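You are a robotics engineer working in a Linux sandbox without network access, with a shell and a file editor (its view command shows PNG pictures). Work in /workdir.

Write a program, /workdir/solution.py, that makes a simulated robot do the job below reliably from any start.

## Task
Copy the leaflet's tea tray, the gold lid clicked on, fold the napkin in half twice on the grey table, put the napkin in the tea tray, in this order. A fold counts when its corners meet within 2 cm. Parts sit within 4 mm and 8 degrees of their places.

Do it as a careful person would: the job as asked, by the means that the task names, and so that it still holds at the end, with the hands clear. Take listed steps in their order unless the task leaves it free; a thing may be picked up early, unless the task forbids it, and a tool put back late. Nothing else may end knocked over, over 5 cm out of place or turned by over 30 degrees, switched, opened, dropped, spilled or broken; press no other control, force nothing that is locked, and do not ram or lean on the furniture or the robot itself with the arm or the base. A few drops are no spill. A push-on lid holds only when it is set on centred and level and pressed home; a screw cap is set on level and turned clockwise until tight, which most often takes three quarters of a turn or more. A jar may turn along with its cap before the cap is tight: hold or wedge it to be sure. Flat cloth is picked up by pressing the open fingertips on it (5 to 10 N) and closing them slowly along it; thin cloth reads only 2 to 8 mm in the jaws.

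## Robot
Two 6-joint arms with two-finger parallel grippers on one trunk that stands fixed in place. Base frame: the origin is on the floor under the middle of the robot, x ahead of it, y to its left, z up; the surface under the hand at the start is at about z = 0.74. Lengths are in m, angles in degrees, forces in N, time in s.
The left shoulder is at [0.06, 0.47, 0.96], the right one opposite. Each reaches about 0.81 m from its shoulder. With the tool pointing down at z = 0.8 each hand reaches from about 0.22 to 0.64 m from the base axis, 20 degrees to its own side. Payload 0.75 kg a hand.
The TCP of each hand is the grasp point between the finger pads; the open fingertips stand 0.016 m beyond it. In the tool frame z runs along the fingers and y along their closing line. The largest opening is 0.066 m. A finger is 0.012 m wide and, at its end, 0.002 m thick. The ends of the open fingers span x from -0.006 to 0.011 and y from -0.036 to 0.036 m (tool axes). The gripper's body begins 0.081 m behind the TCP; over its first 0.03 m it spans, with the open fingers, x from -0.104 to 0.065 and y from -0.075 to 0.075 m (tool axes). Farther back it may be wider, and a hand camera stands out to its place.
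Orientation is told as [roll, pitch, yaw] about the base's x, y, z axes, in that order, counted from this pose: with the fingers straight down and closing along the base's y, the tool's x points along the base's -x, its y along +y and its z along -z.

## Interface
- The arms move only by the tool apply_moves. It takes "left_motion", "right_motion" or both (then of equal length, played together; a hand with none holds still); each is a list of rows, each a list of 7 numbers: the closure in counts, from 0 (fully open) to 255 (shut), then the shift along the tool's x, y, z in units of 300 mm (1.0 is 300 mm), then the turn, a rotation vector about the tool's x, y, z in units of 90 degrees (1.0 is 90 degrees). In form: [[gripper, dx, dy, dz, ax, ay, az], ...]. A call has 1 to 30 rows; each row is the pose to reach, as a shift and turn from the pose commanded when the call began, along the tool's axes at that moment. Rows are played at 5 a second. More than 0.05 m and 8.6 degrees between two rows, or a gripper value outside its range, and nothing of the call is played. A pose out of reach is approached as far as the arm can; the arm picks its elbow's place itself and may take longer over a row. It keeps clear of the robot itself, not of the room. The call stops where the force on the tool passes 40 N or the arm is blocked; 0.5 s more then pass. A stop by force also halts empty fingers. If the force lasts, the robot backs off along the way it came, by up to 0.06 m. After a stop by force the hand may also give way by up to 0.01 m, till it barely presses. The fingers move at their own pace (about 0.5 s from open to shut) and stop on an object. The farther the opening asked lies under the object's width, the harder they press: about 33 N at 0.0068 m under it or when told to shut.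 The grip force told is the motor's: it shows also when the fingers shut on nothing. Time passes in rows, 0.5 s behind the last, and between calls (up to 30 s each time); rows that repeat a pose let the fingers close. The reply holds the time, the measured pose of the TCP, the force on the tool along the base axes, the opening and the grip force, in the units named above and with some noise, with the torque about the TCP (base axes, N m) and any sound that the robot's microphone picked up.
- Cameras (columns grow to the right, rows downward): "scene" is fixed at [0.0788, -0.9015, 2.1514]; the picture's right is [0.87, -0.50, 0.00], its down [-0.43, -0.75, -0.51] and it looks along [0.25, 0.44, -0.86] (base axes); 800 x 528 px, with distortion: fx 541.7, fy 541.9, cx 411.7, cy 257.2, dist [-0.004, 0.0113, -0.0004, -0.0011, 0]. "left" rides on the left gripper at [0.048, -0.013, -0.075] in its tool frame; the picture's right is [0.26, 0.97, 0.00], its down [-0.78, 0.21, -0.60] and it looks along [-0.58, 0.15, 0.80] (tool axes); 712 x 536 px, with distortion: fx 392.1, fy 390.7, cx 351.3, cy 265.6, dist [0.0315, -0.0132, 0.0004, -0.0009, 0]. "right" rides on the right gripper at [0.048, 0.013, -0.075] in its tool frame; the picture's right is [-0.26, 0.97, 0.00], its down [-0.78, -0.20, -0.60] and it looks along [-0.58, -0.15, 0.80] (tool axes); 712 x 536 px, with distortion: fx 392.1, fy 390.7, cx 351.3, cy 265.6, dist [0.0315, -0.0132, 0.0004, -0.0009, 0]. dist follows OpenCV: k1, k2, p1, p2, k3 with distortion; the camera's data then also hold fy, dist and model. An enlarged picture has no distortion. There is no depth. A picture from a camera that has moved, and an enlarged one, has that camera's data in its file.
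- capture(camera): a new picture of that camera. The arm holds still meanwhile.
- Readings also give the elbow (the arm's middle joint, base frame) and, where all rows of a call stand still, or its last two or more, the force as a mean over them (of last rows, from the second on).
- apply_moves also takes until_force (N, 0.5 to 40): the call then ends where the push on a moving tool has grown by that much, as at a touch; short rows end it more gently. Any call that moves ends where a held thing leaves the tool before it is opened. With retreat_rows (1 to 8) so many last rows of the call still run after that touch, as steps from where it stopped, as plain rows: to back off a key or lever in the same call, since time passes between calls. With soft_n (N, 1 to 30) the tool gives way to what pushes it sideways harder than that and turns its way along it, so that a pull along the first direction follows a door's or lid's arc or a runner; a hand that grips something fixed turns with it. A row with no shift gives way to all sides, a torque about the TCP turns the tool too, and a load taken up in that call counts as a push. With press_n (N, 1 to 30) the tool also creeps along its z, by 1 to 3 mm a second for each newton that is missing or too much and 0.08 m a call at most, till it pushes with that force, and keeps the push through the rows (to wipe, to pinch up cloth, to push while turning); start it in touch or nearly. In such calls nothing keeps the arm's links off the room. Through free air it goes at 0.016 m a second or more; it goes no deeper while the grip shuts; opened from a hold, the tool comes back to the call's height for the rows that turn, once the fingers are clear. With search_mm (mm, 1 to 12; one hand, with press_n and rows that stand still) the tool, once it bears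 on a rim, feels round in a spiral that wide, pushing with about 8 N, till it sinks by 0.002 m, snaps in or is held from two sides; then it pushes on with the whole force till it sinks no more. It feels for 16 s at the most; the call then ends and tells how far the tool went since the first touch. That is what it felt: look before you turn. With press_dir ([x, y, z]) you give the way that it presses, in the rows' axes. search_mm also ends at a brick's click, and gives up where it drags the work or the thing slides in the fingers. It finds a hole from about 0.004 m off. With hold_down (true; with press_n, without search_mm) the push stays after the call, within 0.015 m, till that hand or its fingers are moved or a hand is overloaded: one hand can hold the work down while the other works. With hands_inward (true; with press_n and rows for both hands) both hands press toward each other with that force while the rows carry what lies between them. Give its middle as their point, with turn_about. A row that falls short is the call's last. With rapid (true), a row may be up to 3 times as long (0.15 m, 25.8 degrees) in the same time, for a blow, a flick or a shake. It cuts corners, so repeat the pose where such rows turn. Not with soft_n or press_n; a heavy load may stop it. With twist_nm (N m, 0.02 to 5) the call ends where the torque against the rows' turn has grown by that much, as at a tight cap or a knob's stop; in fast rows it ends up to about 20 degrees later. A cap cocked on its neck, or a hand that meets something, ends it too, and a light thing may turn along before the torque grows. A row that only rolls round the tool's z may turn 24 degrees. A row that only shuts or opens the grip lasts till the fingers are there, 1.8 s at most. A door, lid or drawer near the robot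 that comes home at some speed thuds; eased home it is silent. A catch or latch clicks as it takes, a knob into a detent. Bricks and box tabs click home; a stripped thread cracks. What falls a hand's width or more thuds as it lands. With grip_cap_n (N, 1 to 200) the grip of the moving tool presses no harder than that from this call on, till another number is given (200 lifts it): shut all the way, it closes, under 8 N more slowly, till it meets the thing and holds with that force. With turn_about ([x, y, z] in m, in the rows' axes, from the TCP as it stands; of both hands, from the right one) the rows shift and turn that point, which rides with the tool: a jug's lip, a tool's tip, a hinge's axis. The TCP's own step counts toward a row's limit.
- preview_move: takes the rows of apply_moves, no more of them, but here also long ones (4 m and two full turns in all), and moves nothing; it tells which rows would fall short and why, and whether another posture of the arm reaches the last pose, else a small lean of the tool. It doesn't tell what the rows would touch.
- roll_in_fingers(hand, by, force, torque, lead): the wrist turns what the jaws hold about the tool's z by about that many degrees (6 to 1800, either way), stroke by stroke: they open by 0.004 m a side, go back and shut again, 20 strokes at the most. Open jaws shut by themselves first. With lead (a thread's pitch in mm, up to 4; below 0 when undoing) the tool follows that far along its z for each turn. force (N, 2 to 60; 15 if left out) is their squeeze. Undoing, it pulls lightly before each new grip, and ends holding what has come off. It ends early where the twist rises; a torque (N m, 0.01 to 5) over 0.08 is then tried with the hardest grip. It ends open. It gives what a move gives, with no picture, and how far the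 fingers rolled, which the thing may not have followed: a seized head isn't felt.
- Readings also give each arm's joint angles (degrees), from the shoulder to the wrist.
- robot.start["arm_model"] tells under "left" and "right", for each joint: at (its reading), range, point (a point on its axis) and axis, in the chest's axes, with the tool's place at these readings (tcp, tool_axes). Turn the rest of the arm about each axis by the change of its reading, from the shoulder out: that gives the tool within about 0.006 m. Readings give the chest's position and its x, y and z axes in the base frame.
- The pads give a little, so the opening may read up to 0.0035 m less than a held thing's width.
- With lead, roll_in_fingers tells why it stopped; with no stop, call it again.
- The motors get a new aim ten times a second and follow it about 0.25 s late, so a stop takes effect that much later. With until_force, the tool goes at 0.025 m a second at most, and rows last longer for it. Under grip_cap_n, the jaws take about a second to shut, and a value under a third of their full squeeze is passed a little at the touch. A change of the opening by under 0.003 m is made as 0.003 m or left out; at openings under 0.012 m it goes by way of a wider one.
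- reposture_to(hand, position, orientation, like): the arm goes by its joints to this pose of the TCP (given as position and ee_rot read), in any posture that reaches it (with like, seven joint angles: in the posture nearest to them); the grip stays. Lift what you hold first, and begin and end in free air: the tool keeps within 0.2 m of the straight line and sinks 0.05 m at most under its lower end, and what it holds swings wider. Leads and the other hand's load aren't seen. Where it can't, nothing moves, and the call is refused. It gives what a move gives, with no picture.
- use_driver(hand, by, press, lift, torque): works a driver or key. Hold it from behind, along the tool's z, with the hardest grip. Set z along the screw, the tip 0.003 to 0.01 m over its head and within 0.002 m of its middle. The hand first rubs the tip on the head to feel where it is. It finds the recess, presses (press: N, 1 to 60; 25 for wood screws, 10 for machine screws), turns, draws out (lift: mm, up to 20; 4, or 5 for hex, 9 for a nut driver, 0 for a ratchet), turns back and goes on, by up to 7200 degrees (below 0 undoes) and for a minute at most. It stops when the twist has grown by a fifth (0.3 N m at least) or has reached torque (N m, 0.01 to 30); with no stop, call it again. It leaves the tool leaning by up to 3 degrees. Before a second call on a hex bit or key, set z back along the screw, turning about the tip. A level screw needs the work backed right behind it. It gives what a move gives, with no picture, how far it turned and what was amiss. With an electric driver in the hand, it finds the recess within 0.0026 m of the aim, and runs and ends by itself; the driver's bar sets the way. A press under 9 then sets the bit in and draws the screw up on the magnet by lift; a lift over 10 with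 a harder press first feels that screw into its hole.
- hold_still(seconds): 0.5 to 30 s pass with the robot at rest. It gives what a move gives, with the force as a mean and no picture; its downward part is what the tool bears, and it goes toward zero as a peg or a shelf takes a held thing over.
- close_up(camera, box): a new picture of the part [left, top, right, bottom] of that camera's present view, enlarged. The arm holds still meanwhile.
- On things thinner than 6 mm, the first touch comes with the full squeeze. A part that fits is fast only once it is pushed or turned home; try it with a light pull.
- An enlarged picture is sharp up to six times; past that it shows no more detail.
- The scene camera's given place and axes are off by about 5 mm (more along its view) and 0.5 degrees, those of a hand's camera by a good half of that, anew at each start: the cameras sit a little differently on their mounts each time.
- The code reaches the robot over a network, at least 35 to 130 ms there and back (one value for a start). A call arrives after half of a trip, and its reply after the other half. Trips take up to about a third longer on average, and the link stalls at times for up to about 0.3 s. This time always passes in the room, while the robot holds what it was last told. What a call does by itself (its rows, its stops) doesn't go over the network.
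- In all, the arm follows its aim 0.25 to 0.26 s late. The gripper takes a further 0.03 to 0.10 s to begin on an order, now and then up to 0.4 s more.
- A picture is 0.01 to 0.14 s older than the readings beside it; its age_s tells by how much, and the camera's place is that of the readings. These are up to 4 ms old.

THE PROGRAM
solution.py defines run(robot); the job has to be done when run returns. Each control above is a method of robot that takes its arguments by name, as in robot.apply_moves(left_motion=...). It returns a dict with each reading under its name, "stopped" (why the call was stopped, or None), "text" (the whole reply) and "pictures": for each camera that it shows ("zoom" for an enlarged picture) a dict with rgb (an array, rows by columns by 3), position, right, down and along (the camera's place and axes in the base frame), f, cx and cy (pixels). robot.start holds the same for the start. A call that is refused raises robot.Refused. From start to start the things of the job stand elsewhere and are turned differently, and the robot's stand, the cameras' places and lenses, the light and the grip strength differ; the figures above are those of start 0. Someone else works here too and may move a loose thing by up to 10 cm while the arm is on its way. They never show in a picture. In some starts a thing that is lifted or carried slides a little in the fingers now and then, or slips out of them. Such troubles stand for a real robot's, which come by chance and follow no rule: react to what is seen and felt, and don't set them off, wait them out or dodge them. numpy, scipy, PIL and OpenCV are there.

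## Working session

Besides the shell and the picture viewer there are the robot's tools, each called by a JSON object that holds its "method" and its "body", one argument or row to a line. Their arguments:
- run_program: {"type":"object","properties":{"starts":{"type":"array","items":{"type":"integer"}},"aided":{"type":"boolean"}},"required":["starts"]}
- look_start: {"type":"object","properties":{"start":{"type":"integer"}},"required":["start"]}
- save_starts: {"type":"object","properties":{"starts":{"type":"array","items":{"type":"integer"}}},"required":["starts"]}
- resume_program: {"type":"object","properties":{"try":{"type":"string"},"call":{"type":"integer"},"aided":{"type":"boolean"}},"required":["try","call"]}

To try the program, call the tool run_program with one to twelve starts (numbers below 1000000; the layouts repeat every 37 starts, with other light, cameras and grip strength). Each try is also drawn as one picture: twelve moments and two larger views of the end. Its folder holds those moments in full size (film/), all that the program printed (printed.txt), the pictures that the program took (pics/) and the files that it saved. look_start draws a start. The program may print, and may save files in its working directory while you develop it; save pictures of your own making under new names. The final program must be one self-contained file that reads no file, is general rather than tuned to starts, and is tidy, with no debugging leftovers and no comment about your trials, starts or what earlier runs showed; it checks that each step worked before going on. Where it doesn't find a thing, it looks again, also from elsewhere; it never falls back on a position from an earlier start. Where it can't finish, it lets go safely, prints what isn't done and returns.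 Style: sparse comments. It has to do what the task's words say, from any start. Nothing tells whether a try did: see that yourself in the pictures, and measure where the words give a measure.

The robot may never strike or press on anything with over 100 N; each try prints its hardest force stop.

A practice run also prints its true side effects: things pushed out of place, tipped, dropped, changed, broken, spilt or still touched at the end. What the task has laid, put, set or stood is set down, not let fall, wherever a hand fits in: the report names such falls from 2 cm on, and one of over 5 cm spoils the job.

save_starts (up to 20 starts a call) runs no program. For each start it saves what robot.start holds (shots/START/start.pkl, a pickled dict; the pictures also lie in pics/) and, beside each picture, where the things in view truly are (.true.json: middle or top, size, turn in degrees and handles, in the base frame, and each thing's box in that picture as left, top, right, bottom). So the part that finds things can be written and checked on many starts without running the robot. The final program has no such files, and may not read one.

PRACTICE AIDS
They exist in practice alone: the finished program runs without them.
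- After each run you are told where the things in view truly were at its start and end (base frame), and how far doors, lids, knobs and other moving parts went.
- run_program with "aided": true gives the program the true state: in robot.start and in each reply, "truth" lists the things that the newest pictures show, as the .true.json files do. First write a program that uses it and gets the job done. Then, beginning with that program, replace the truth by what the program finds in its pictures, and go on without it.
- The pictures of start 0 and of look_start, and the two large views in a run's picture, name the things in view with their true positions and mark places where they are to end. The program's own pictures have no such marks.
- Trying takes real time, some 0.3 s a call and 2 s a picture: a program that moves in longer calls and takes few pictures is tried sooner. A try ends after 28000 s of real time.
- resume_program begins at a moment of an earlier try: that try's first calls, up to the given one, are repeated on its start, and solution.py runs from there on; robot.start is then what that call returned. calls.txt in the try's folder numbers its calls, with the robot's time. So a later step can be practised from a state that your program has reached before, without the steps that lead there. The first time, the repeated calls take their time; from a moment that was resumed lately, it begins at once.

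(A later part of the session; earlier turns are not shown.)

```bash
cd /workdir; cat src/e_cloth.py
```

```text
CLOTH_Z, CELL, INSET = TABLE_Z + 0.002, 0.002, 0.022
CLOTH_AREA = (0.12, -0.68), (0.82, 0.42)
X, Y = np.eye(2)


def turned(vector, degrees):
    return about_z(np.radians(degrees))[:2, :2] @ vector


def heading_of(vector):
    return np.degrees(np.arctan2(vector[1], vector[0]))


def orange(view, colours):
    """Above 0 on the napkin."""
    tones = np.log((colours + 5) / (view.arm.grey + 5))
    return np.minimum(tones[..., 0] - tones[..., 2] - 0.5, tones[..., 0] - tones[..., 1] - 0.1)


def edge_beyond(view, point, out, z, span=0.008):
    """How far beyond the point the cloth ends, or None if that does not show."""
    steps = np.arange(-0.02, 0.02, 0.0004)
    points = point + np.linspace(-span, span, 9)[:, None, None] * turned(out, 90) + steps[:, None] * out
    pixels = view.project(np.dstack([points, np.full(points.shape[:2], z)]))
    cloth, shown = orange(view, view.sample(pixels)) > 0, view.shows(pixels)
    ends = cloth[:, :-1] & ~cloth[:, 1:] & shown[:, :-1] & shown[:, 1:]
    found = [steps[np.flatnonzero(line)[-1]] + 0.0002 for line in ends if line.any()]
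    return np.median(found) if len(found) > 2 else None


class Outline:
    """The napkin's outline on the table, gathered from pictures."""

    def __init__(self, tray):
        self.tray, self.votes = tray, 0
        self.rim, self.unseen = np.zeros((0, 2)), np.zeros((0, 2))

    def add(self, view, z=CLOTH_Z):
        points, colours, shown = view.from_above(z, *CLOTH_AREA, CELL)
        cloth, rays = orange(view, colours) > 0, unit(view.eye - points)
        for lift in (0, TRAY_HEIGHT):
            cloth &= np.any(abs((points + rays * lift / rays[..., 2:] - self.tray.place) @ self.tray.axes[:, :2]) > TRAY_HALF + 0.004, 2)
        shown &= rays[..., 2] > 0.5
        self.votes = self.votes + np.where(cloth, 1, -1) * shown * (rays[..., 2] / norm(view.eye - points)) ** 3
        blobs = cv2.morphologyEx((self.votes > 0).astype(np.uint8), cv2.MORPH_OPEN, np.ones((3, 3)))
        contours = cv2.findContours(blobs, cv2.RETR_EXTERNAL, cv2.CHAIN_APPROX_NONE)[0]
        contours = [c for c in contours if points[c[:, 0, 1], c[:, 0, 0], 0].min() < 0.62]
        if contours:
            columns, rows = max(contours, key=cv2.contourArea)[:, 0].T
            self.rim = points[rows, columns, :2]
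            self.unseen = self.rim[cv2.dilate((self.votes == 0).astype(np.uint8), np.ones((5, 5)))[rows, columns] > 0]

    def corners(self):
        """Near right, far right, far left and near left."""
        angle = np.radians((cv2.minAreaRect(self.rim.astype(np.float32))[2] + 45) % 90 - 45)
        diagonals = box_corners((-1, -1), (1, 1)) @ about_z(angle)[:2, :2].T
        return self.rim[np.argmax(self.rim @ diagonals.T, 0)]

    def corner_near(self, corner, middle):
        near = self.rim[norm(self.rim - corner) < 0.04]
        found = near[np.argmax(near @ (corner - middle))] if len(near) else None
        return None if found is None or np.any(norm(self.unseen - found) < 0.008) else found


class Napkin:
    """Folds the napkin and lays it in the tray."""

    def __init__(self, bench):
        self.bench, self.arms, self.left, self.right = bench, bench.arms, bench.left, bench.right
        self.floor = {arm: CLOTH_Z for arm in self.arms}

    def look_at(self, arm, points, heading, outline):
        """Adds a picture that shows the points, from as near and as steep as can be."""
        points, best = np.c_[points, [CLOTH_Z] * len(points)], None
        middle = points.mean(0)
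        for distance in (0.16, 0.2, 0.25, 0.3, 0.36, 0.42):
            for swivel in range(-120, 121, 15):
                pose = self.bench.view_pose(arm, middle, distance, swivel)
                if pose and self.bench.free(pose):
                    rays = compose(pose, arm.camera)[0] - points
                    cost = 200 * max(0.025 - arm.margins(pose, points).min(), 0) + 5 * (norm(rays) ** 2 / rays[:, 2]).max()
                    cost += abs(arm.bearing(middle) + swivel - heading) / 150
                    if best is None or cost < best[0]:
                        best = cost, pose
        if best:
            arm.open_to(FULL_OPENING)
            self.bench.travel(arm, best[1])
            arm.resync()
            outline.add(arm.look())
        return outline

    def survey(self, points, outline=None):
        """Looks at the given points, then wherever the outline is still unseen."""
        outline, points = outline or Outline(self.bench.tray), list(points)
        for _ in range(9):
            if not points:
                if len(outline.rim) and len(outline.unseen) < 6:
                    return outline
                near = (norm(outline.unseen[:, None] - outline.unseen) < 0.08).sum(1)
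                points = [outline.unseen[np.argmax(near)]] if len(near) else [np.random.uniform((0.3, -0.2), (0.6, 0.2))]
            point = at(points.pop(0), CLOTH_Z)
            arm, other = self.arms[::1 if point[1] > 0 else -1]
            self.bench.park(other)
            arm.open_to(FULL_OPENING)
            poses = (self.bench.view_pose(arm, point, distance, swivel) for distance in (0.36, 0.25) for swivel in (0, 30, -30))
            self.bench.travel(arm, next((pose for pose in poses if pose), self.bench.rest_pose(arm)))
            outline.add(arm.look())
        raise Trouble("the napkin's outline was not found")

    def above(self, poses, height):
        return {arm: (at(point, self.floor[arm] + height), axes) for arm, (point, axes) in poses.items()}

    def approach(self, poses, opening, height=0.035):
        for arm, (tips, axes) in self.above(poses, height).items():
            arm.open_to(opening)
            self.bench.travel(arm, (tips - axes @ PINCH, axes))
            arm.resync()

    def touch_down(self, poses, forces):
        glide([self.above(poses, 0.009)], 0.01)
        for arm, (tips, axes) in self.above(poses, 0.006).items():
            arm.settle(tips - axes @ PINCH, axes, 0.001, 2)
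        glide([self.above(poses, 0.001)], 0.003)
        press({arm: forces[arm] for arm in poses})

    def lift(self, arms, height, shift=(0, 0)):
        glide([self.above({arm: (arm.tips()[:2] + shift, arm.pose()[1]) for arm in arms}, height)], 0.007)
        for arm in arms:
            arm.resync()

    @staticmethod
    def work_jaws(forces, opening, still=(0, 0), pace=0.0052):
        """Slowly moves the pressed fingertips to an opening. The finger that lies toward `still` stays where it is."""
        for _ in range(5):
            start = max(arm.read("opening") for arm in forces)
            end = max(opening, 0.014)
            widths = np.r_[np.linspace(start, end, 2 + int(abs(start - end) / pace)) if abs(start - end) > 0.004 else [], opening]
            shifts = (start - np.r_[widths[1:], opening]) / 2 + 0.002 * np.sign(start - opening)
            poses = {arm: forward(arm.side, arm.aim) for arm in forces}
            plans = {arm: [inverse(arm.side, place + shift * at(still, 0), axes) for shift in shifts] for arm, (place, axes) in poses.items()}
            if not send(plans, widths)["stopped"]:
                break
            for arm in forces:
                arm.open_to(min(other.read("opening") for other in forces))
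            press(forces)
        for arm in forces:
            arm.open_to(opening)

    def side_axes(self, arm, point, along, lean):
        """Axes for closing along a direction with the hand leaning in from its own side, by as much more as the reach needs."""
        for more in range(0, 24, 2):
            axes = hand_axes(heading_of(along) - 90 * arm.outward, lean + more)
            if arm.reaches(at(point, CLOTH_Z) - axes @ PINCH, axes, 0.007):
                break
        return axes

    def side_corners(self, arm, corners, along):
        """The two corners on the hand's side, as that hand sees them from close by."""
        expected, heading = corners[2:] if arm is self.left else corners[:2], heading_of(along) - 90 * arm.outward
        outline, found = self.look_at(arm, expected, heading, Outline(self.bench.tray)), []
        for corner in expected:
            seen = outline.corner_near(corner, corners.mean(0))
            if seen is None:
                seen = self.look_at(arm, [corner], heading, Outline(self.bench.tray)).corner_near(corner, corners.mean(0))
            if seen is None or norm(seen - corner) > 0.025:
                raise Trouble("the napkin is not where it was")
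            found.append(seen)
        LOG('  corners', arm.side, ((found - expected) * 1000).round().tolist())
        return np.array(found)

    def pinch_midline(self, corners):
        along, poses = unit(corners[1] + corners[2] - corners[0] - corners[3]), {}
        for arm in self.arms:
            self.bench.park(arm)
        for arm in self.arms:
            point = self.side_corners(arm, corners, along).mean(0) - 0.015 * arm.outward * turned(along, 90)
            poses[arm] = point, self.side_axes(arm, point, along, 14)
        self.approach(poses, 0.053, 0.03)
        forces = dict.fromkeys(self.arms, 7)
        self.touch_down(poses, forces)
        self.work_jaws(forces, 0)
        for arm, (_, axes) in poses.items():
            self.floor[arm] = arm.tips()[2] - 0.001 - 0.005 * abs(axes[2, 0])
        LOG('PINCH 1', [(arm.read('opening'), round(self.floor[arm], 4)) for arm in self.arms])
        return poses

    def fold_once(self, poses, crease, y):
        """Lifts the napkin by its midline till both halves hang, and lays them down away from the robot."""
        half = norm(self.left.tips() - self.right.tips()) / 2
        self.lift(self.arms, 0.02)
        glide([{arm: arm.tilted(at(arm.tips(), TABLE_Z + 0.187), poses[arm][1], X) for arm in self.arms}], 0.012)

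        def pose(ahead, height, tilt=0.0):
            return {arm: arm.tilted(np.array([crease - 0.215 + ahead, y + arm.outward * half, self.floor[arm] + height]),
                                    about_y(np.radians(tilt)) @ hand_axes(-90 * arm.outward, 14), -X) for arm in self.arms}

        way = np.array([(0, 0.165), (0.085, 0.151), (0.125, 0.122), (0.17, 0.072), (0.215, 0.014)])
        glide([pose(0, 0.185), pose(*way[0])], 0.012)
        run = np.r_[0, np.cumsum(norm(np.diff(way, axis=0)))]
        marks = np.r_[np.linspace(0, run[-1] - 0.012, 1 + int(np.ceil((run[-1] - 0.012) / 0.04)))[1:], run[-1] - 0.003, run[-1]]
        stops = [pose(np.interp(s, run, way[:, 0]), np.interp(s, run, way[:, 1]), 8 * max(2 * s / run[-1] - 1, 0)) for s in marks]
        send({arm: arm.aims_for([arm.drawn_in(tips - axes @ PINCH, axes) for tips, axes in (stop[arm] for stop in stops)]) for arm in self.arms}, rapid=True)
        send({arm: [arm.aim] for arm in self.arms}, [0.018])
        glide([pose(0.239, 0.018, 8), pose(0.243, 0.04)], 0.008)
        for arm in self.arms:
            arm.open_to(FULL_OPENING)
            arm.resync()

    def spin(self, middle, across, goal, angle, radius, thickness):
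        """Turns the cloth on the table with a fingertip of each hand, the left one toward `across` from its middle."""
        def pose(share, height):
            poses = {}
            for arm in self.arms:
                point = middle + share * (goal - middle) + arm.outward * (radius + 0.004 * min(4 * share, 1)) * turned(across, share * angle)
                heading = 0.35 * (heading_of(across) + share * angle - 90) - 70 * arm.outward
                poses[arm] = arm.tilted(at(point, self.floor[arm] + thickness + height), hand_axes(heading, 24), turned(X, arm.bearing(point)))
            return poses

        self.approach(pose(0, 0), 0)
        glide([pose(0, 0.008)], 0.012)
        glide([pose(0, -0.005)], 0.004)
        glide([pose(share, -0.005) for share in np.arange(1, 17) / 16], 0.016)
        self.withdraw()

    def withdraw(self):
        self.lift(self.arms, 0.04)
        for arm in self.arms:
            arm.open_to(FULL_OPENING)
        glide([{arm: (arm.tips() + [0, 0.05 * arm.outward, 0.05], arm.pose()[1]) for arm in self.arms}], 0.025)
        for arm in self.arms:
            self.bench.park(arm)

    def see_strip(self, middle):
        outline = self.look_at(self.right, middle + box_corners((0, -0.09), (0.18, 0.09)), 60, Outline(self.bench.tray))
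        self.look_at(self.right, middle + box_corners((-0.18, -0.09), (-0.02, 0)), 90, outline)
        self.bench.park(self.right)
        self.look_at(self.left, middle + box_corners((-0.18, 0), (-0.02, 0.09)), -90, outline)
        return self.survey([], outline)

    def pinch_end(self, corners, along):
        """Pinches both layers at the strip's near corners: one fingertip rubs the very edge toward the other."""
        across, opening = turned(along, 90), V['op']
        edges = {self.left: corners[3] - INSET * across, self.right: corners[0] + 0.016 * across}
        insets, forces = {self.left: V['e'], self.right: 0.003}, {self.left: V['F'], self.right: 9}
        for attempt in range(3):
            poses = {arm: (edge + (insets[arm] + opening / 2) * along, self.side_axes(arm, edge, along, 26)) for arm, edge in edges.items()}
            self.approach(poses, opening, 0.022)
            for arm, (point, axes) in poses.items():
                view = arm.look()
                shift = -(edge_beyond(view, edges[arm], -along, self.floor[arm]) or 0.0) * along
                if arm is self.left:
                    shift += (edge_beyond(view, point + INSET * across, across, self.floor[arm]) or 0.0) * across
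                LOG('  edge', arm.side, (shift * 1000).round(1))
                edges[arm], poses[arm] = edges[arm] + shift, (point + shift, axes)
            for again in (True, True, False):
                self.touch_down(poses, forces)
                for arm, (point, axes) in list(poses.items()):
                    inset = edge_beyond(arm.look(), arm.tips()[:2] - along * arm.read("opening") / 2, -along, self.floor[arm], 0.016)
                    LOG('  pressed', arm.side, 'seen', inset and round(inset * 1000, 1), 'roll %.1f' % np.degrees(arm.pose()[1][2, 1] * np.sign(arm.pose()[1][:2, 1] @ along)))
                    poses[arm] = point + 0.6 * (insets[arm] - (inset or 0)) * along, axes
                    if not again or inset is None or abs(inset - insets[arm]) < (0.0018 if arm is self.left else 0.0025):
                        del poses[arm]
                if not poses:
                    break
                self.lift(list(poses), 0.012)
            GAPS('2 pressed')  #D
            self.work_jaws(forces, 0, along, 0.004)
            view = self.left.look()
            behind = self.left.tips()[:2] - np.linspace(0.018, 0.03, 5)[:, None, None] * along + np.linspace(-0.006, 0.004, 5)[:, None] * across
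            pixels = view.project(np.dstack([behind, np.full((5, 5), self.floor[self.left])]))
            left_behind = np.mean((orange(view, view.sample(pixels)) > 0) & view.shows(pixels))
            LOG('PINCH 2', [arm.read('opening') for arm in self.arms], 'behind', left_behind, view.shows(pixels).mean()); REL(self.left)
            if left_behind < 0.25 and all(arm.read("opening") > 0.0008 for arm in self.arms):
                return
            self.work_jaws(forces, opening, along, 0.004)
            self.lift(self.arms, 0.022)
        raise Trouble("the napkin's end could not be pinched")

    def far_corner(self, arm, along):
        outline = Outline(self.bench.tray)
        outline.add(arm.look())
        ahead = outline.rim[(outline.rim - arm.tips()[:2]) @ along > 0.03]
        if not len(ahead):
            raise Trouble("the napkin's far end does not show")
        return ahead[np.argmax(ahead @ turned(along, 45 * arm.outward))]

    def fold_again(self, corners):
        """Raises the strip's near end, which draws the far end nearer, and carries it over to the far end."""
        along = unit(corners[1] + corners[2] - corners[0] - corners[3])
        self.pinch_end(corners, along)
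        self.lift(self.arms, 0.016, 0.004 * along)
        starts = {arm: arm.tips()[:2] for arm in self.arms}
        width = norm(starts[self.left] - starts[self.right])

        def pose(points, ahead, height, tilt=0.0):
            axes = {arm: turn(at(turned(along, 90), 0) * np.radians(tilt)) @ hand_axes(heading_of(along) - 90 * arm.outward, 26) for arm in self.arms}
            return {arm: arm.tilted(at(points[arm] + ahead * along, self.floor[arm] + height), axes[arm], along) for arm in self.arms}

        glide([pose(starts, 0, 0.06), pose(starts, -0.01, 0.155)], 0.01)
        glide([pose(starts, 0.09, 0.125)], 0.012)
        far = {arm: self.far_corner(arm, along) for arm in self.arms}
        GAPS('2 mid'); REL(self.left); LOG('  far', [(far[a] * 1000).round().tolist() for a in self.arms], FAR())  #D
        across = unit(far[self.left] - far[self.right] + 2 * width * turned(along, 90))
        along = turned(across, -90)
        goal = far[self.left] - INSET * across - 0.038 * along
        goals = {self.left: goal, self.right: goal - width * across}
        glide([pose(goals, -0.04, 0.07, V['tilt'] / 2), pose(goals, -0.008, 0.03, V['tilt']), pose(goals, 0, 0.015, V['tilt'])], 0.012)
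        self.left.look(); GAPS('2 laid'); LOG('  tips', [((a.tips()[:2] - goals[a]) * 1000).round().tolist() for a in self.arms], [a.read('wrist_force') for a in self.arms]); REL(self.left)  #D
        send({arm: [arm.aim] for arm in self.arms}, [V['rel']])
        self.left.look()  #D
        glide([pose(goals, V['sweep'], 0.015, V['tilt']), pose(goals, V['sweep'], 0.05, V['tilt'] / 2)], 0.006)
        self.left.look(); GAPS('2 free')  #D
        for arm in self.arms:
            arm.open_to(0)
            arm.resync()
        starts = {self.left: goals[self.left] - 0.004 * across, self.right: goals[self.right] + 0.008 * across}
        glide([pose(starts, -0.026, 0.05), pose(starts, -0.026, 0.005)], 0.01)
        forces = dict.fromkeys(self.arms, 3)
        press(forces)
        self.work_jaws(forces, FULL_OPENING, -along)
        self.lift(self.arms, 0.04)
        self.left.look(); GAPS('2 spread')  #D
        self.withdraw()
        return far[self.left] - 0.086 * along - 0.082 * across, along

    def put_in_tray(self, outline):
        """Draws the folded napkin by its last crease over the rim into the basin."""
        arm, tray, corners, depth = self.right, self.bench.tray, outline.corners(), 0.04
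        along = unit(corners[1] - corners[0])
        inward, crease = turned(along, 90), corners[:2].mean(0)
        band = (outline.rim[abs((outline.rim - crease) @ along) < 0.02] - crease) @ inward
        point = crease + (np.median(band[band < 0.08]) + depth / 2 - 0.008) * inward
        poses = {arm: (point, turn(at(along, 0) * np.radians(2)) @ hand_axes(heading_of(along), 20))}
        self.approach(poses, depth + 0.016)
        self.touch_down({arm: poses[arm]}, {arm: 5})
        arm.look(); GAPS('3 pressed')  #D
        self.work_jaws({arm: 5}, 0, inward)
        LOG('PINCH 3', arm.read('opening')); arm.look(); GAPS('3 pinched')  #D
        self.lift([arm], 0.02)
        self.lift([arm], 0.038, -0.01 * inward)
        basin = tray.place + tray.axes @ at(BASIN.mean(0), 0)

        def pose(y, height, roll):
            return {arm: (basin + tray.axes @ [0, y, height], turn(np.radians([roll, 0, 0])) @ hand_axes(0, 8))}

        end = depth - 0.105
        glide([pose(min(TRAY_HALF[1] + 0.03, arm.tips()[1] - basin[1] - 0.05), 0.04, 15), pose(TRAY_HALF[1] - 0.06, 0.045, 15)], 0.01)
        arm.look(); GAPS('3 rim')  #D
        glide([pose(end + 0.04, 0.038, 15), pose(end, 0.02, 30)], 0.01)
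        arm.look(); GAPS('3 laid')  #D
        arm.set_opening(0.018)
        glide([pose(end - depth, 0.035, 30), pose(end - depth - 0.01, 0.08, 20)], 0.008)
        arm.open_to(FULL_OPENING)
```

```bash
cd /workdir; cat src/c_arm.py src/a_kin.py
```

```text
def hand_points(opening):
    """Points on the outside of the fingers, the camera and the gripper's body, in the tool frame."""
    points = []
    for s in (0, 0.006, 0.012, 0.02, 0.03, 0.04, 0.052, 0.065, 0.08):
        for x in np.linspace(-0.0012 - 0.36 * s, 0.0086 + 0.205 * s, 3):
            points += [(x, side * (opening / 2 + y), 0.015 - s) for side in (1, -1) for y in (0.1 * s, 0.0023 + 0.42 * s)]
    points += [(x, y, -0.07) for x in (0.035, 0.05, 0.065) for y in (-0.03, -0.01, 0.01, 0.03)]
    points += [(x, y, -0.081) for x in np.linspace(-0.104, 0.03, 7) for y in np.linspace(-0.075, 0.075, 7)]
    points += [(0.065, y, z) for y in np.linspace(-0.06, 0.06, 5) for z in (-0.081, -0.11, -0.14)]
    return np.array(points)


def body_points(kind):
    a, z = (g.ravel() for g in np.meshgrid(np.linspace(0, 2 * np.pi, 12, endpoint=False), np.linspace(0, kind.height, 4)))
    return np.c_[kind.radius * np.cos(a), kind.radius * np.sin(a), z]


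class Arm:
    """One arm, moved in calibrated coordinates, with its joints' sag and friction fed forward."""

    STILL = np.radians([0.025, 0.025, 0.035, 0.08, 0.08, 0.25])

    def __init__(self, robot, readings, side):
        self.robot, self.readings, self.side = robot, readings, side
        self.shoulder, self.outward = SHOULDER[side], 1 if side == "left" else -1
        s = self.outward
        sight = np.array([[0.256 * s, 0.967, 0], [-0.7755, 0.205 * s, -0.597], [-0.577, 0.153 * s, 0.802]]).T
        self.camera = np.array([0.048, -0.013 * s, -0.075]), turn(turn_vector(sight))
        self.bias = np.zeros(6)
        self.greys, self.grey = [], np.array([145.0, 150.0, 150.0])
        self.grip, self.held = 0.0, None
        self.aim, self.synced = None, False
        self.guess_aim()
        camera, share = View(robot.start["pictures"][side], self).fit_camera()
        if share > 0.6:
            self.camera = camera
        self.first = View(robot.start["pictures"][side], self)
        self.room = cv2.distanceTransform(self.first.clear.astype(np.uint8), cv2.DIST_L2, 3)

    def read(self, name):
        return self.readings[f"{self.side}_{name}"]

    def joints(self):
        axes = Rotation.from_euler("xyz", self.read("ee_rot"), degrees=True).as_matrix() @ DOWN_AXES
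        return inverse(self.side, np.array(self.read("position")), axes)

    def pose(self):
        return forward(self.side, self.joints() + self.bias)

    def bearing(self, place):
        return np.degrees(np.arctan2(place[1] - self.shoulder[1], place[0] - self.shoulder[0]))

    def span(self, place, axes):
        return norm(place - HAND * axes[:, 2] - self.shoulder)

    def reaches(self, place, axes, margin=0.0):
        if self.span(place, axes) > REACH - margin:
            return False
        q = inverse(self.side, place, axes)
        return bool(np.all(q > JOINT_LOW + 8 * margin) and np.all(q < JOINT_HIGH - 8 * margin))

    def drawn_in(self, place, axes):
        """The pose, pulled toward the shoulder if it is out of reach."""
        inward = at(unit((self.shoulder - place + HAND * axes[:, 2])[:2]), 0)
        for _ in range(300):
            if self.span(place, axes) < REACH - 0.001 and inverse(self.side, place, axes)[1] < JOINT_HIGH[1]:
                break
            place = place + 0.001 * inward
        return place, axes

    def tilted(self, tips, axes, toward, margin=0.004):
        """The fingertips' pose, tilted toward a direction as little as the reach needs."""
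        pivot = np.cross(UP, at(toward, 0))
        turned = (turn(pivot * np.radians(angle)) @ axes for angle in sorted(range(-60, 61), key=abs))
        return tips, next((t for t in turned if self.reaches(tips - t @ PINCH, t, margin)), axes)

    def margins(self, pose, points):
        """How far the points would show from the picture's border and the open fingers, at their own distance."""
        eye, axes = compose(pose, self.camera)
        local = (points - eye) @ axes
        spots = local[:, :2] / np.maximum(local[:, 2:], 0.01) * self.first.f + self.first.centre
        columns, rows = np.clip(spots, 0, np.array(self.room.shape[::-1]) - 1).astype(int).T
        return self.room[rows, columns] * norm(local) / self.first.f

    def note(self, reply):
        if "out of reach" in reply["text"]:
            reply["stopped"] = reply["stopped"] or "a pose was out of reach"
        self.readings.update(reply)
        return reply

    def look(self):
        view = View(self.robot.capture(camera=self.side)["pictures"][self.side], self)
        view.note_grey()
        return view

    def guess_aim(self):
        q = self.joints()
        self.aim, self.synced = q + joint_slack(q)[0], False

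    def resync(self):
        """Makes the commanded pose known again; only in free air."""
        if self.synced:
            return
        self.guess_aim()
        place, axes = forward(self.side, self.aim)
        angles = Rotation.from_matrix(axes @ DOWN_AXES).as_euler("xyz", degrees=True)
        try:
            self.note(self.robot.reposture_to(hand=self.side, position=place.tolist(), orientation=angles.tolist(),
                                              like=self.read("joint angles")))
            self.synced = True
        except self.robot.Refused:
            pass

    def line(self, stops, step=0.036, start=None):
        """Poses along straight lines through the stops, one a row, slowing down at each stop."""
        place, axes = start or self.pose()
        poses = []
        for i, (goal, goal_axes) in enumerate(stops):
            rotation = turn_vector(goal_axes @ axes.T)
            count = int(np.ceil(max(norm(goal - place) / step, np.degrees(norm(rotation)) / 6.5) + 1e-6))
            shares = np.arange(1, count + 1) / count
            if norm(goal - place) / count > (0.004 if i == len(stops) - 1 else 0.016):
                shares = np.r_[0.35 / count, shares[:-1], 1 - 0.4 / count, 1 - 0.1 / count, 1]
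            poses += [self.drawn_in(place + s * (goal - place), turn(s * rotation) @ axes) for s in shares]
            place, axes = goal, goal_axes
        return poses

    def aims_for(self, poses, trim=False):
        q = self.joints()
        sag, band = joint_slack(q)
        lead = self.aim - q - sag
        excess = (lead - np.clip(lead, -band, band)) * trim
        aims, anchor, lead = [], q, np.zeros(6)
        for place, axes in poses:
            goal = inverse(self.side, place, axes) - self.bias
            moving = abs(goal - anchor) > self.STILL
            lead = np.where(moving, np.sign(goal - anchor), lead)
            anchor = np.where(moving, goal, anchor)
            sag, band = joint_slack(goal)
            aims.append(goal + sag + band * lead + excess * (excess * lead > 0))
        return aims

    def row_for(self, aim):
        shift, axes = relative(forward(self.side, self.aim), forward(self.side, aim))
        return [self.grip, *(shift / 0.3).tolist(), *(turn_vector(axes) / (np.pi / 2)).tolist()]

    def move(self, *stops, step=0.036, **options):
        return play({self: self.aims_for(self.line(stops, step))}, **options)

    def settle(self, place, axes, within=0.0007, tries=4):
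        for _ in range(tries):
            if norm(self.pose()[0] - place) < within and norm(turn_vector(axes @ self.pose()[1].T)) < 0.012:
                break
            play({self: self.aims_for(self.line([(place, axes)], 0.012), trim=True)})

    def pressing_aim(self, force):
        """The aim at which the fingertips press straight down from where they are, driven by the shoulder alone."""
        q = self.joints()
        points, pivots = joint_axes(self.side, q + self.bias)
        sag, band = joint_slack(q)
        return q + sag - force * np.cross(pivots, self.tips() - points)[:, 2] / STIFFNESS + band * [0, 1, 0, 0, 0, 0]

    def tips(self):
        place, axes = self.pose()
        return place + axes @ PINCH

    def relax(self):
        """Stops pressing on whatever the hand touches."""
        q = self.joints()
        return play({self: [q + joint_slack(q)[0]]})

    def open_to(self, opening):
        self.grip = float(np.clip(255 * (1 - opening / FULL_OPENING), 0, 255))

    def set_opening(self, opening, **options):
        self.open_to(opening)
        return play({self: [self.aim]}, **options)

    def feel(self, rows, **options):
        """Plays rows under force control, after which the commanded pose is no longer known."""
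        reply = self.note(self.robot.apply_moves(**{f"{self.side}_motion": rows}, **options))
        self.guess_aim()
        return reply


def play(plans, **options):
    """Plays joint aims, a row each, for one arm or both."""
    arms = list(plans)
    steps = [np.array([arm.aim for arm in arms])]
    for i in range(max(len(aims) for aims in plans.values())):
        last, aims = steps[-1], np.array([plans[arm][min(i, len(plans[arm]) - 1)] for arm in arms])
        for count in range(1 + int(abs(aims - last).max() / 0.3), 99):
            between = np.linspace(last, aims, count + 1)
            changes = [relative(forward(arm.side, a[k]), forward(arm.side, b[k])) for k, arm in enumerate(arms) for a, b in zip(between, between[1:])]
            if all(norm(shift) < 0.047 and norm(turn_vector(axes)) < 0.14 for shift, axes in changes):
                break
        steps += list(between[1:])
    for begin in range(1, len(steps), 30):
        reply = send({arm: [aims[i] for aims in steps[begin:begin + 30]] for i, arm in enumerate(arms)}, **options)
        if reply["stopped"]:
            break
    return reply


def send(plans, openings=None, **options):
    """One call with the joint aims as they are, and with an opening for each row if these are given."""
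    rows = {f"{arm.side}_motion": [] for arm in plans}
    for arm, aims in plans.items():
        for i, aim in enumerate(aims):
            if openings is not None:
                arm.open_to(openings[i])
            rows[f"{arm.side}_motion"].append(arm.row_for(aim))
    reply = arm.note(arm.robot.apply_moves(**rows, **options))
    for arm, aims in plans.items():
        arm.aim = aims[-1]
        if reply["stopped"]:
            arm.guess_aim()
    return reply


def glide(stops, step):
    """Takes the fingertips of one hand, or of both in step, through stops: {arm: (fingertips, axes)}."""
    now = {arm: (arm.tips(), arm.pose()[1]) for arm in stops[0]}
    poses = {arm: [] for arm in now}
    for stop in stops:
        turns = {arm: turn_vector(stop[arm][1] @ now[arm][1].T) for arm in now}
        count = 1 + int(max(max(norm(stop[arm][0] - now[arm][0]) / step, np.degrees(norm(turns[arm])) / 4) for arm in now))
        shares = np.arange(1, count + 1) / count
        if stop is stops[-1]:
            shares = np.r_[shares[:-1], 1 - 0.4 / count, 1 - 0.1 / count, 1]
        for arm, (tips, axes) in now.items():
            for share in shares:
                turned = turn(share * turns[arm]) @ axes
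                poses[arm].append(arm.drawn_in(tips + share * (stop[arm][0] - tips) - turned @ PINCH, turned))
        now = stop
    return play({arm: arm.aims_for(poses[arm]) for arm in poses})


def press(forces):
    """Presses the fingertips straight down where they touch."""
    aims = {arm: arm.pressing_aim(force) for arm, force in forces.items()}
    return play({arm: [*np.linspace(arm.aim, aim, 4)[1:], aim] for arm, aim in aims.items()})
import cv2
import numpy as np
from scipy.optimize import least_squares
from scipy.spatial.transform import Rotation

UP = np.array([0.0, 0.0, 1.0])
DOWN_AXES = np.diag([-1.0, 1.0, -1.0])
SHOULDER = {"left": np.array([0.06, 0.47, 0.96]), "right": np.array([0.06, -0.47, 0.96])}
UPPER_ARM, FOREARM, HAND = np.array([0.0595, 0.0, 0.3]), 0.3, 0.2
JOINT_LOW = np.radians([-170, -100, 14, -170, 8, -170])
JOINT_HIGH = np.radians([170, 68, 172, 170, 122, 170])
REACH, FULL_OPENING = 0.598, 0.066
BIAS_SPREAD = 0.03
STIFFNESS = np.array([216.0, 216, 216, 72, 72, 72])
PINCH = np.array([0.0035, 0.0, 0.015])


class Trouble(Exception):
    """A step did not work."""


def norm(v):
    return np.linalg.norm(v, axis=-1)


def unit(v):
    return v / (norm(v)[..., None] + 1e-12)


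def at(xy, z):
    return np.array([xy[0], xy[1], z])


def cross(a, b):
    return a[..., 0] * b[..., 1] - a[..., 1] * b[..., 0]


def compose(outer, inner):
    return outer[0] + outer[1] @ inner[0], outer[1] @ inner[1]


def relative(frame, pose):
    return frame[1].T @ (pose[0] - frame[0]), frame[1].T @ pose[1]


def swing(a, b):
    """The shortest turn that takes direction a to b."""
    normal = np.cross(a, b)
    return turn(unit(normal if norm(normal) > 1e-9 else np.array([1.0, 0, 0])) * np.arctan2(norm(normal), a @ b))


def axes_about(axis):
    return swing(UP, axis)


def turn(vector):
    return cv2.Rodrigues(np.asarray(vector, float))[0]


def turn_vector(matrix):
    return Rotation.from_matrix(matrix).as_rotvec()


def about_y(a):
    return turn([0, a, 0])


def about_z(a):
    return turn([0, 0, a])


def hand_axes(heading, lean=0.0, spin=0.0):
    """Tool axes with the fingers leaning from straight down toward the heading (degrees)."""
    a, b, c = np.radians([heading, lean, spin])
    return about_z(a) @ about_y(-b) @ about_z(c) @ DOWN_AXES


def forward(side, q):
    upper = about_z(q[0]) @ about_y(q[1])
    fore = upper @ about_y(q[2])
    axes = fore @ about_z(q[3]) @ about_y(q[4]) @ about_z(q[5])
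    return SHOULDER[side] + upper @ UPPER_ARM + FOREARM * fore[:, 2] + HAND * axes[:, 2], axes


def joint_axes(side, q):
    """A point on each joint's axis, and the axes."""
    frames = [about_z(q[0])]
    for about, angle in zip((about_y, about_y, about_z, about_y, about_z), q[1:]):
        frames.append(frames[-1] @ about(angle))
    elbow = SHOULDER[side] + frames[1] @ UPPER_ARM
    wrist = elbow + FOREARM * frames[2][:, 2]
    return np.array([SHOULDER[side]] * 2 + [elbow] * 2 + [wrist] * 2), np.array([f[:, i] for f, i in zip(frames, (2, 1, 1, 2, 1, 2))])


def inverse(side, place, axes):
    wrist = place - HAND * axes[:, 2] - SHOULDER[side]
    span, upper, crook = norm(wrist), norm(UPPER_ARM), np.arctan2(UPPER_ARM[0], UPPER_ARM[2])
    rise = np.arccos(np.clip((upper ** 2 + span ** 2 - FOREARM ** 2) / (2 * upper * span), -1, 1))
    bend = np.arccos(np.clip((span ** 2 - upper ** 2 - FOREARM ** 2) / (2 * upper * FOREARM), -1, 1))
    q = [np.arctan2(wrist[1], wrist[0]), np.arctan2(norm(wrist[:2]), wrist[2]) - rise - crook, bend + crook]
    m = (about_z(q[0]) @ about_y(q[1] + q[2])).T @ axes
    return np.array(q + [np.arctan2(m[1, 2], m[0, 2]), np.arccos(np.clip(m[2, 2], -1, 1)), np.arctan2(m[2, 1], -m[2, 0])])


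def joint_slack(q):
    """How far each joint's aim lies from the joint under gravity, and the half width of its friction band."""
    upper, fore, hand = np.sin([q[1] + 0.196, q[1] + q[2], q[1] + q[2] + q[4]])
    shoulder = 0.92 * upper + 0.6 * fore + 0.14 * hand
    sag = [0, -shoulder, -0.6 * fore - 0.1 * hand, 0, -0.4 * hand, 0]
    band = [0.26, 0.1 + 0.57 * abs(shoulder), 0.52, 0.2, 0.2, 0.35]
    return np.radians(sag), np.radians(band)
```

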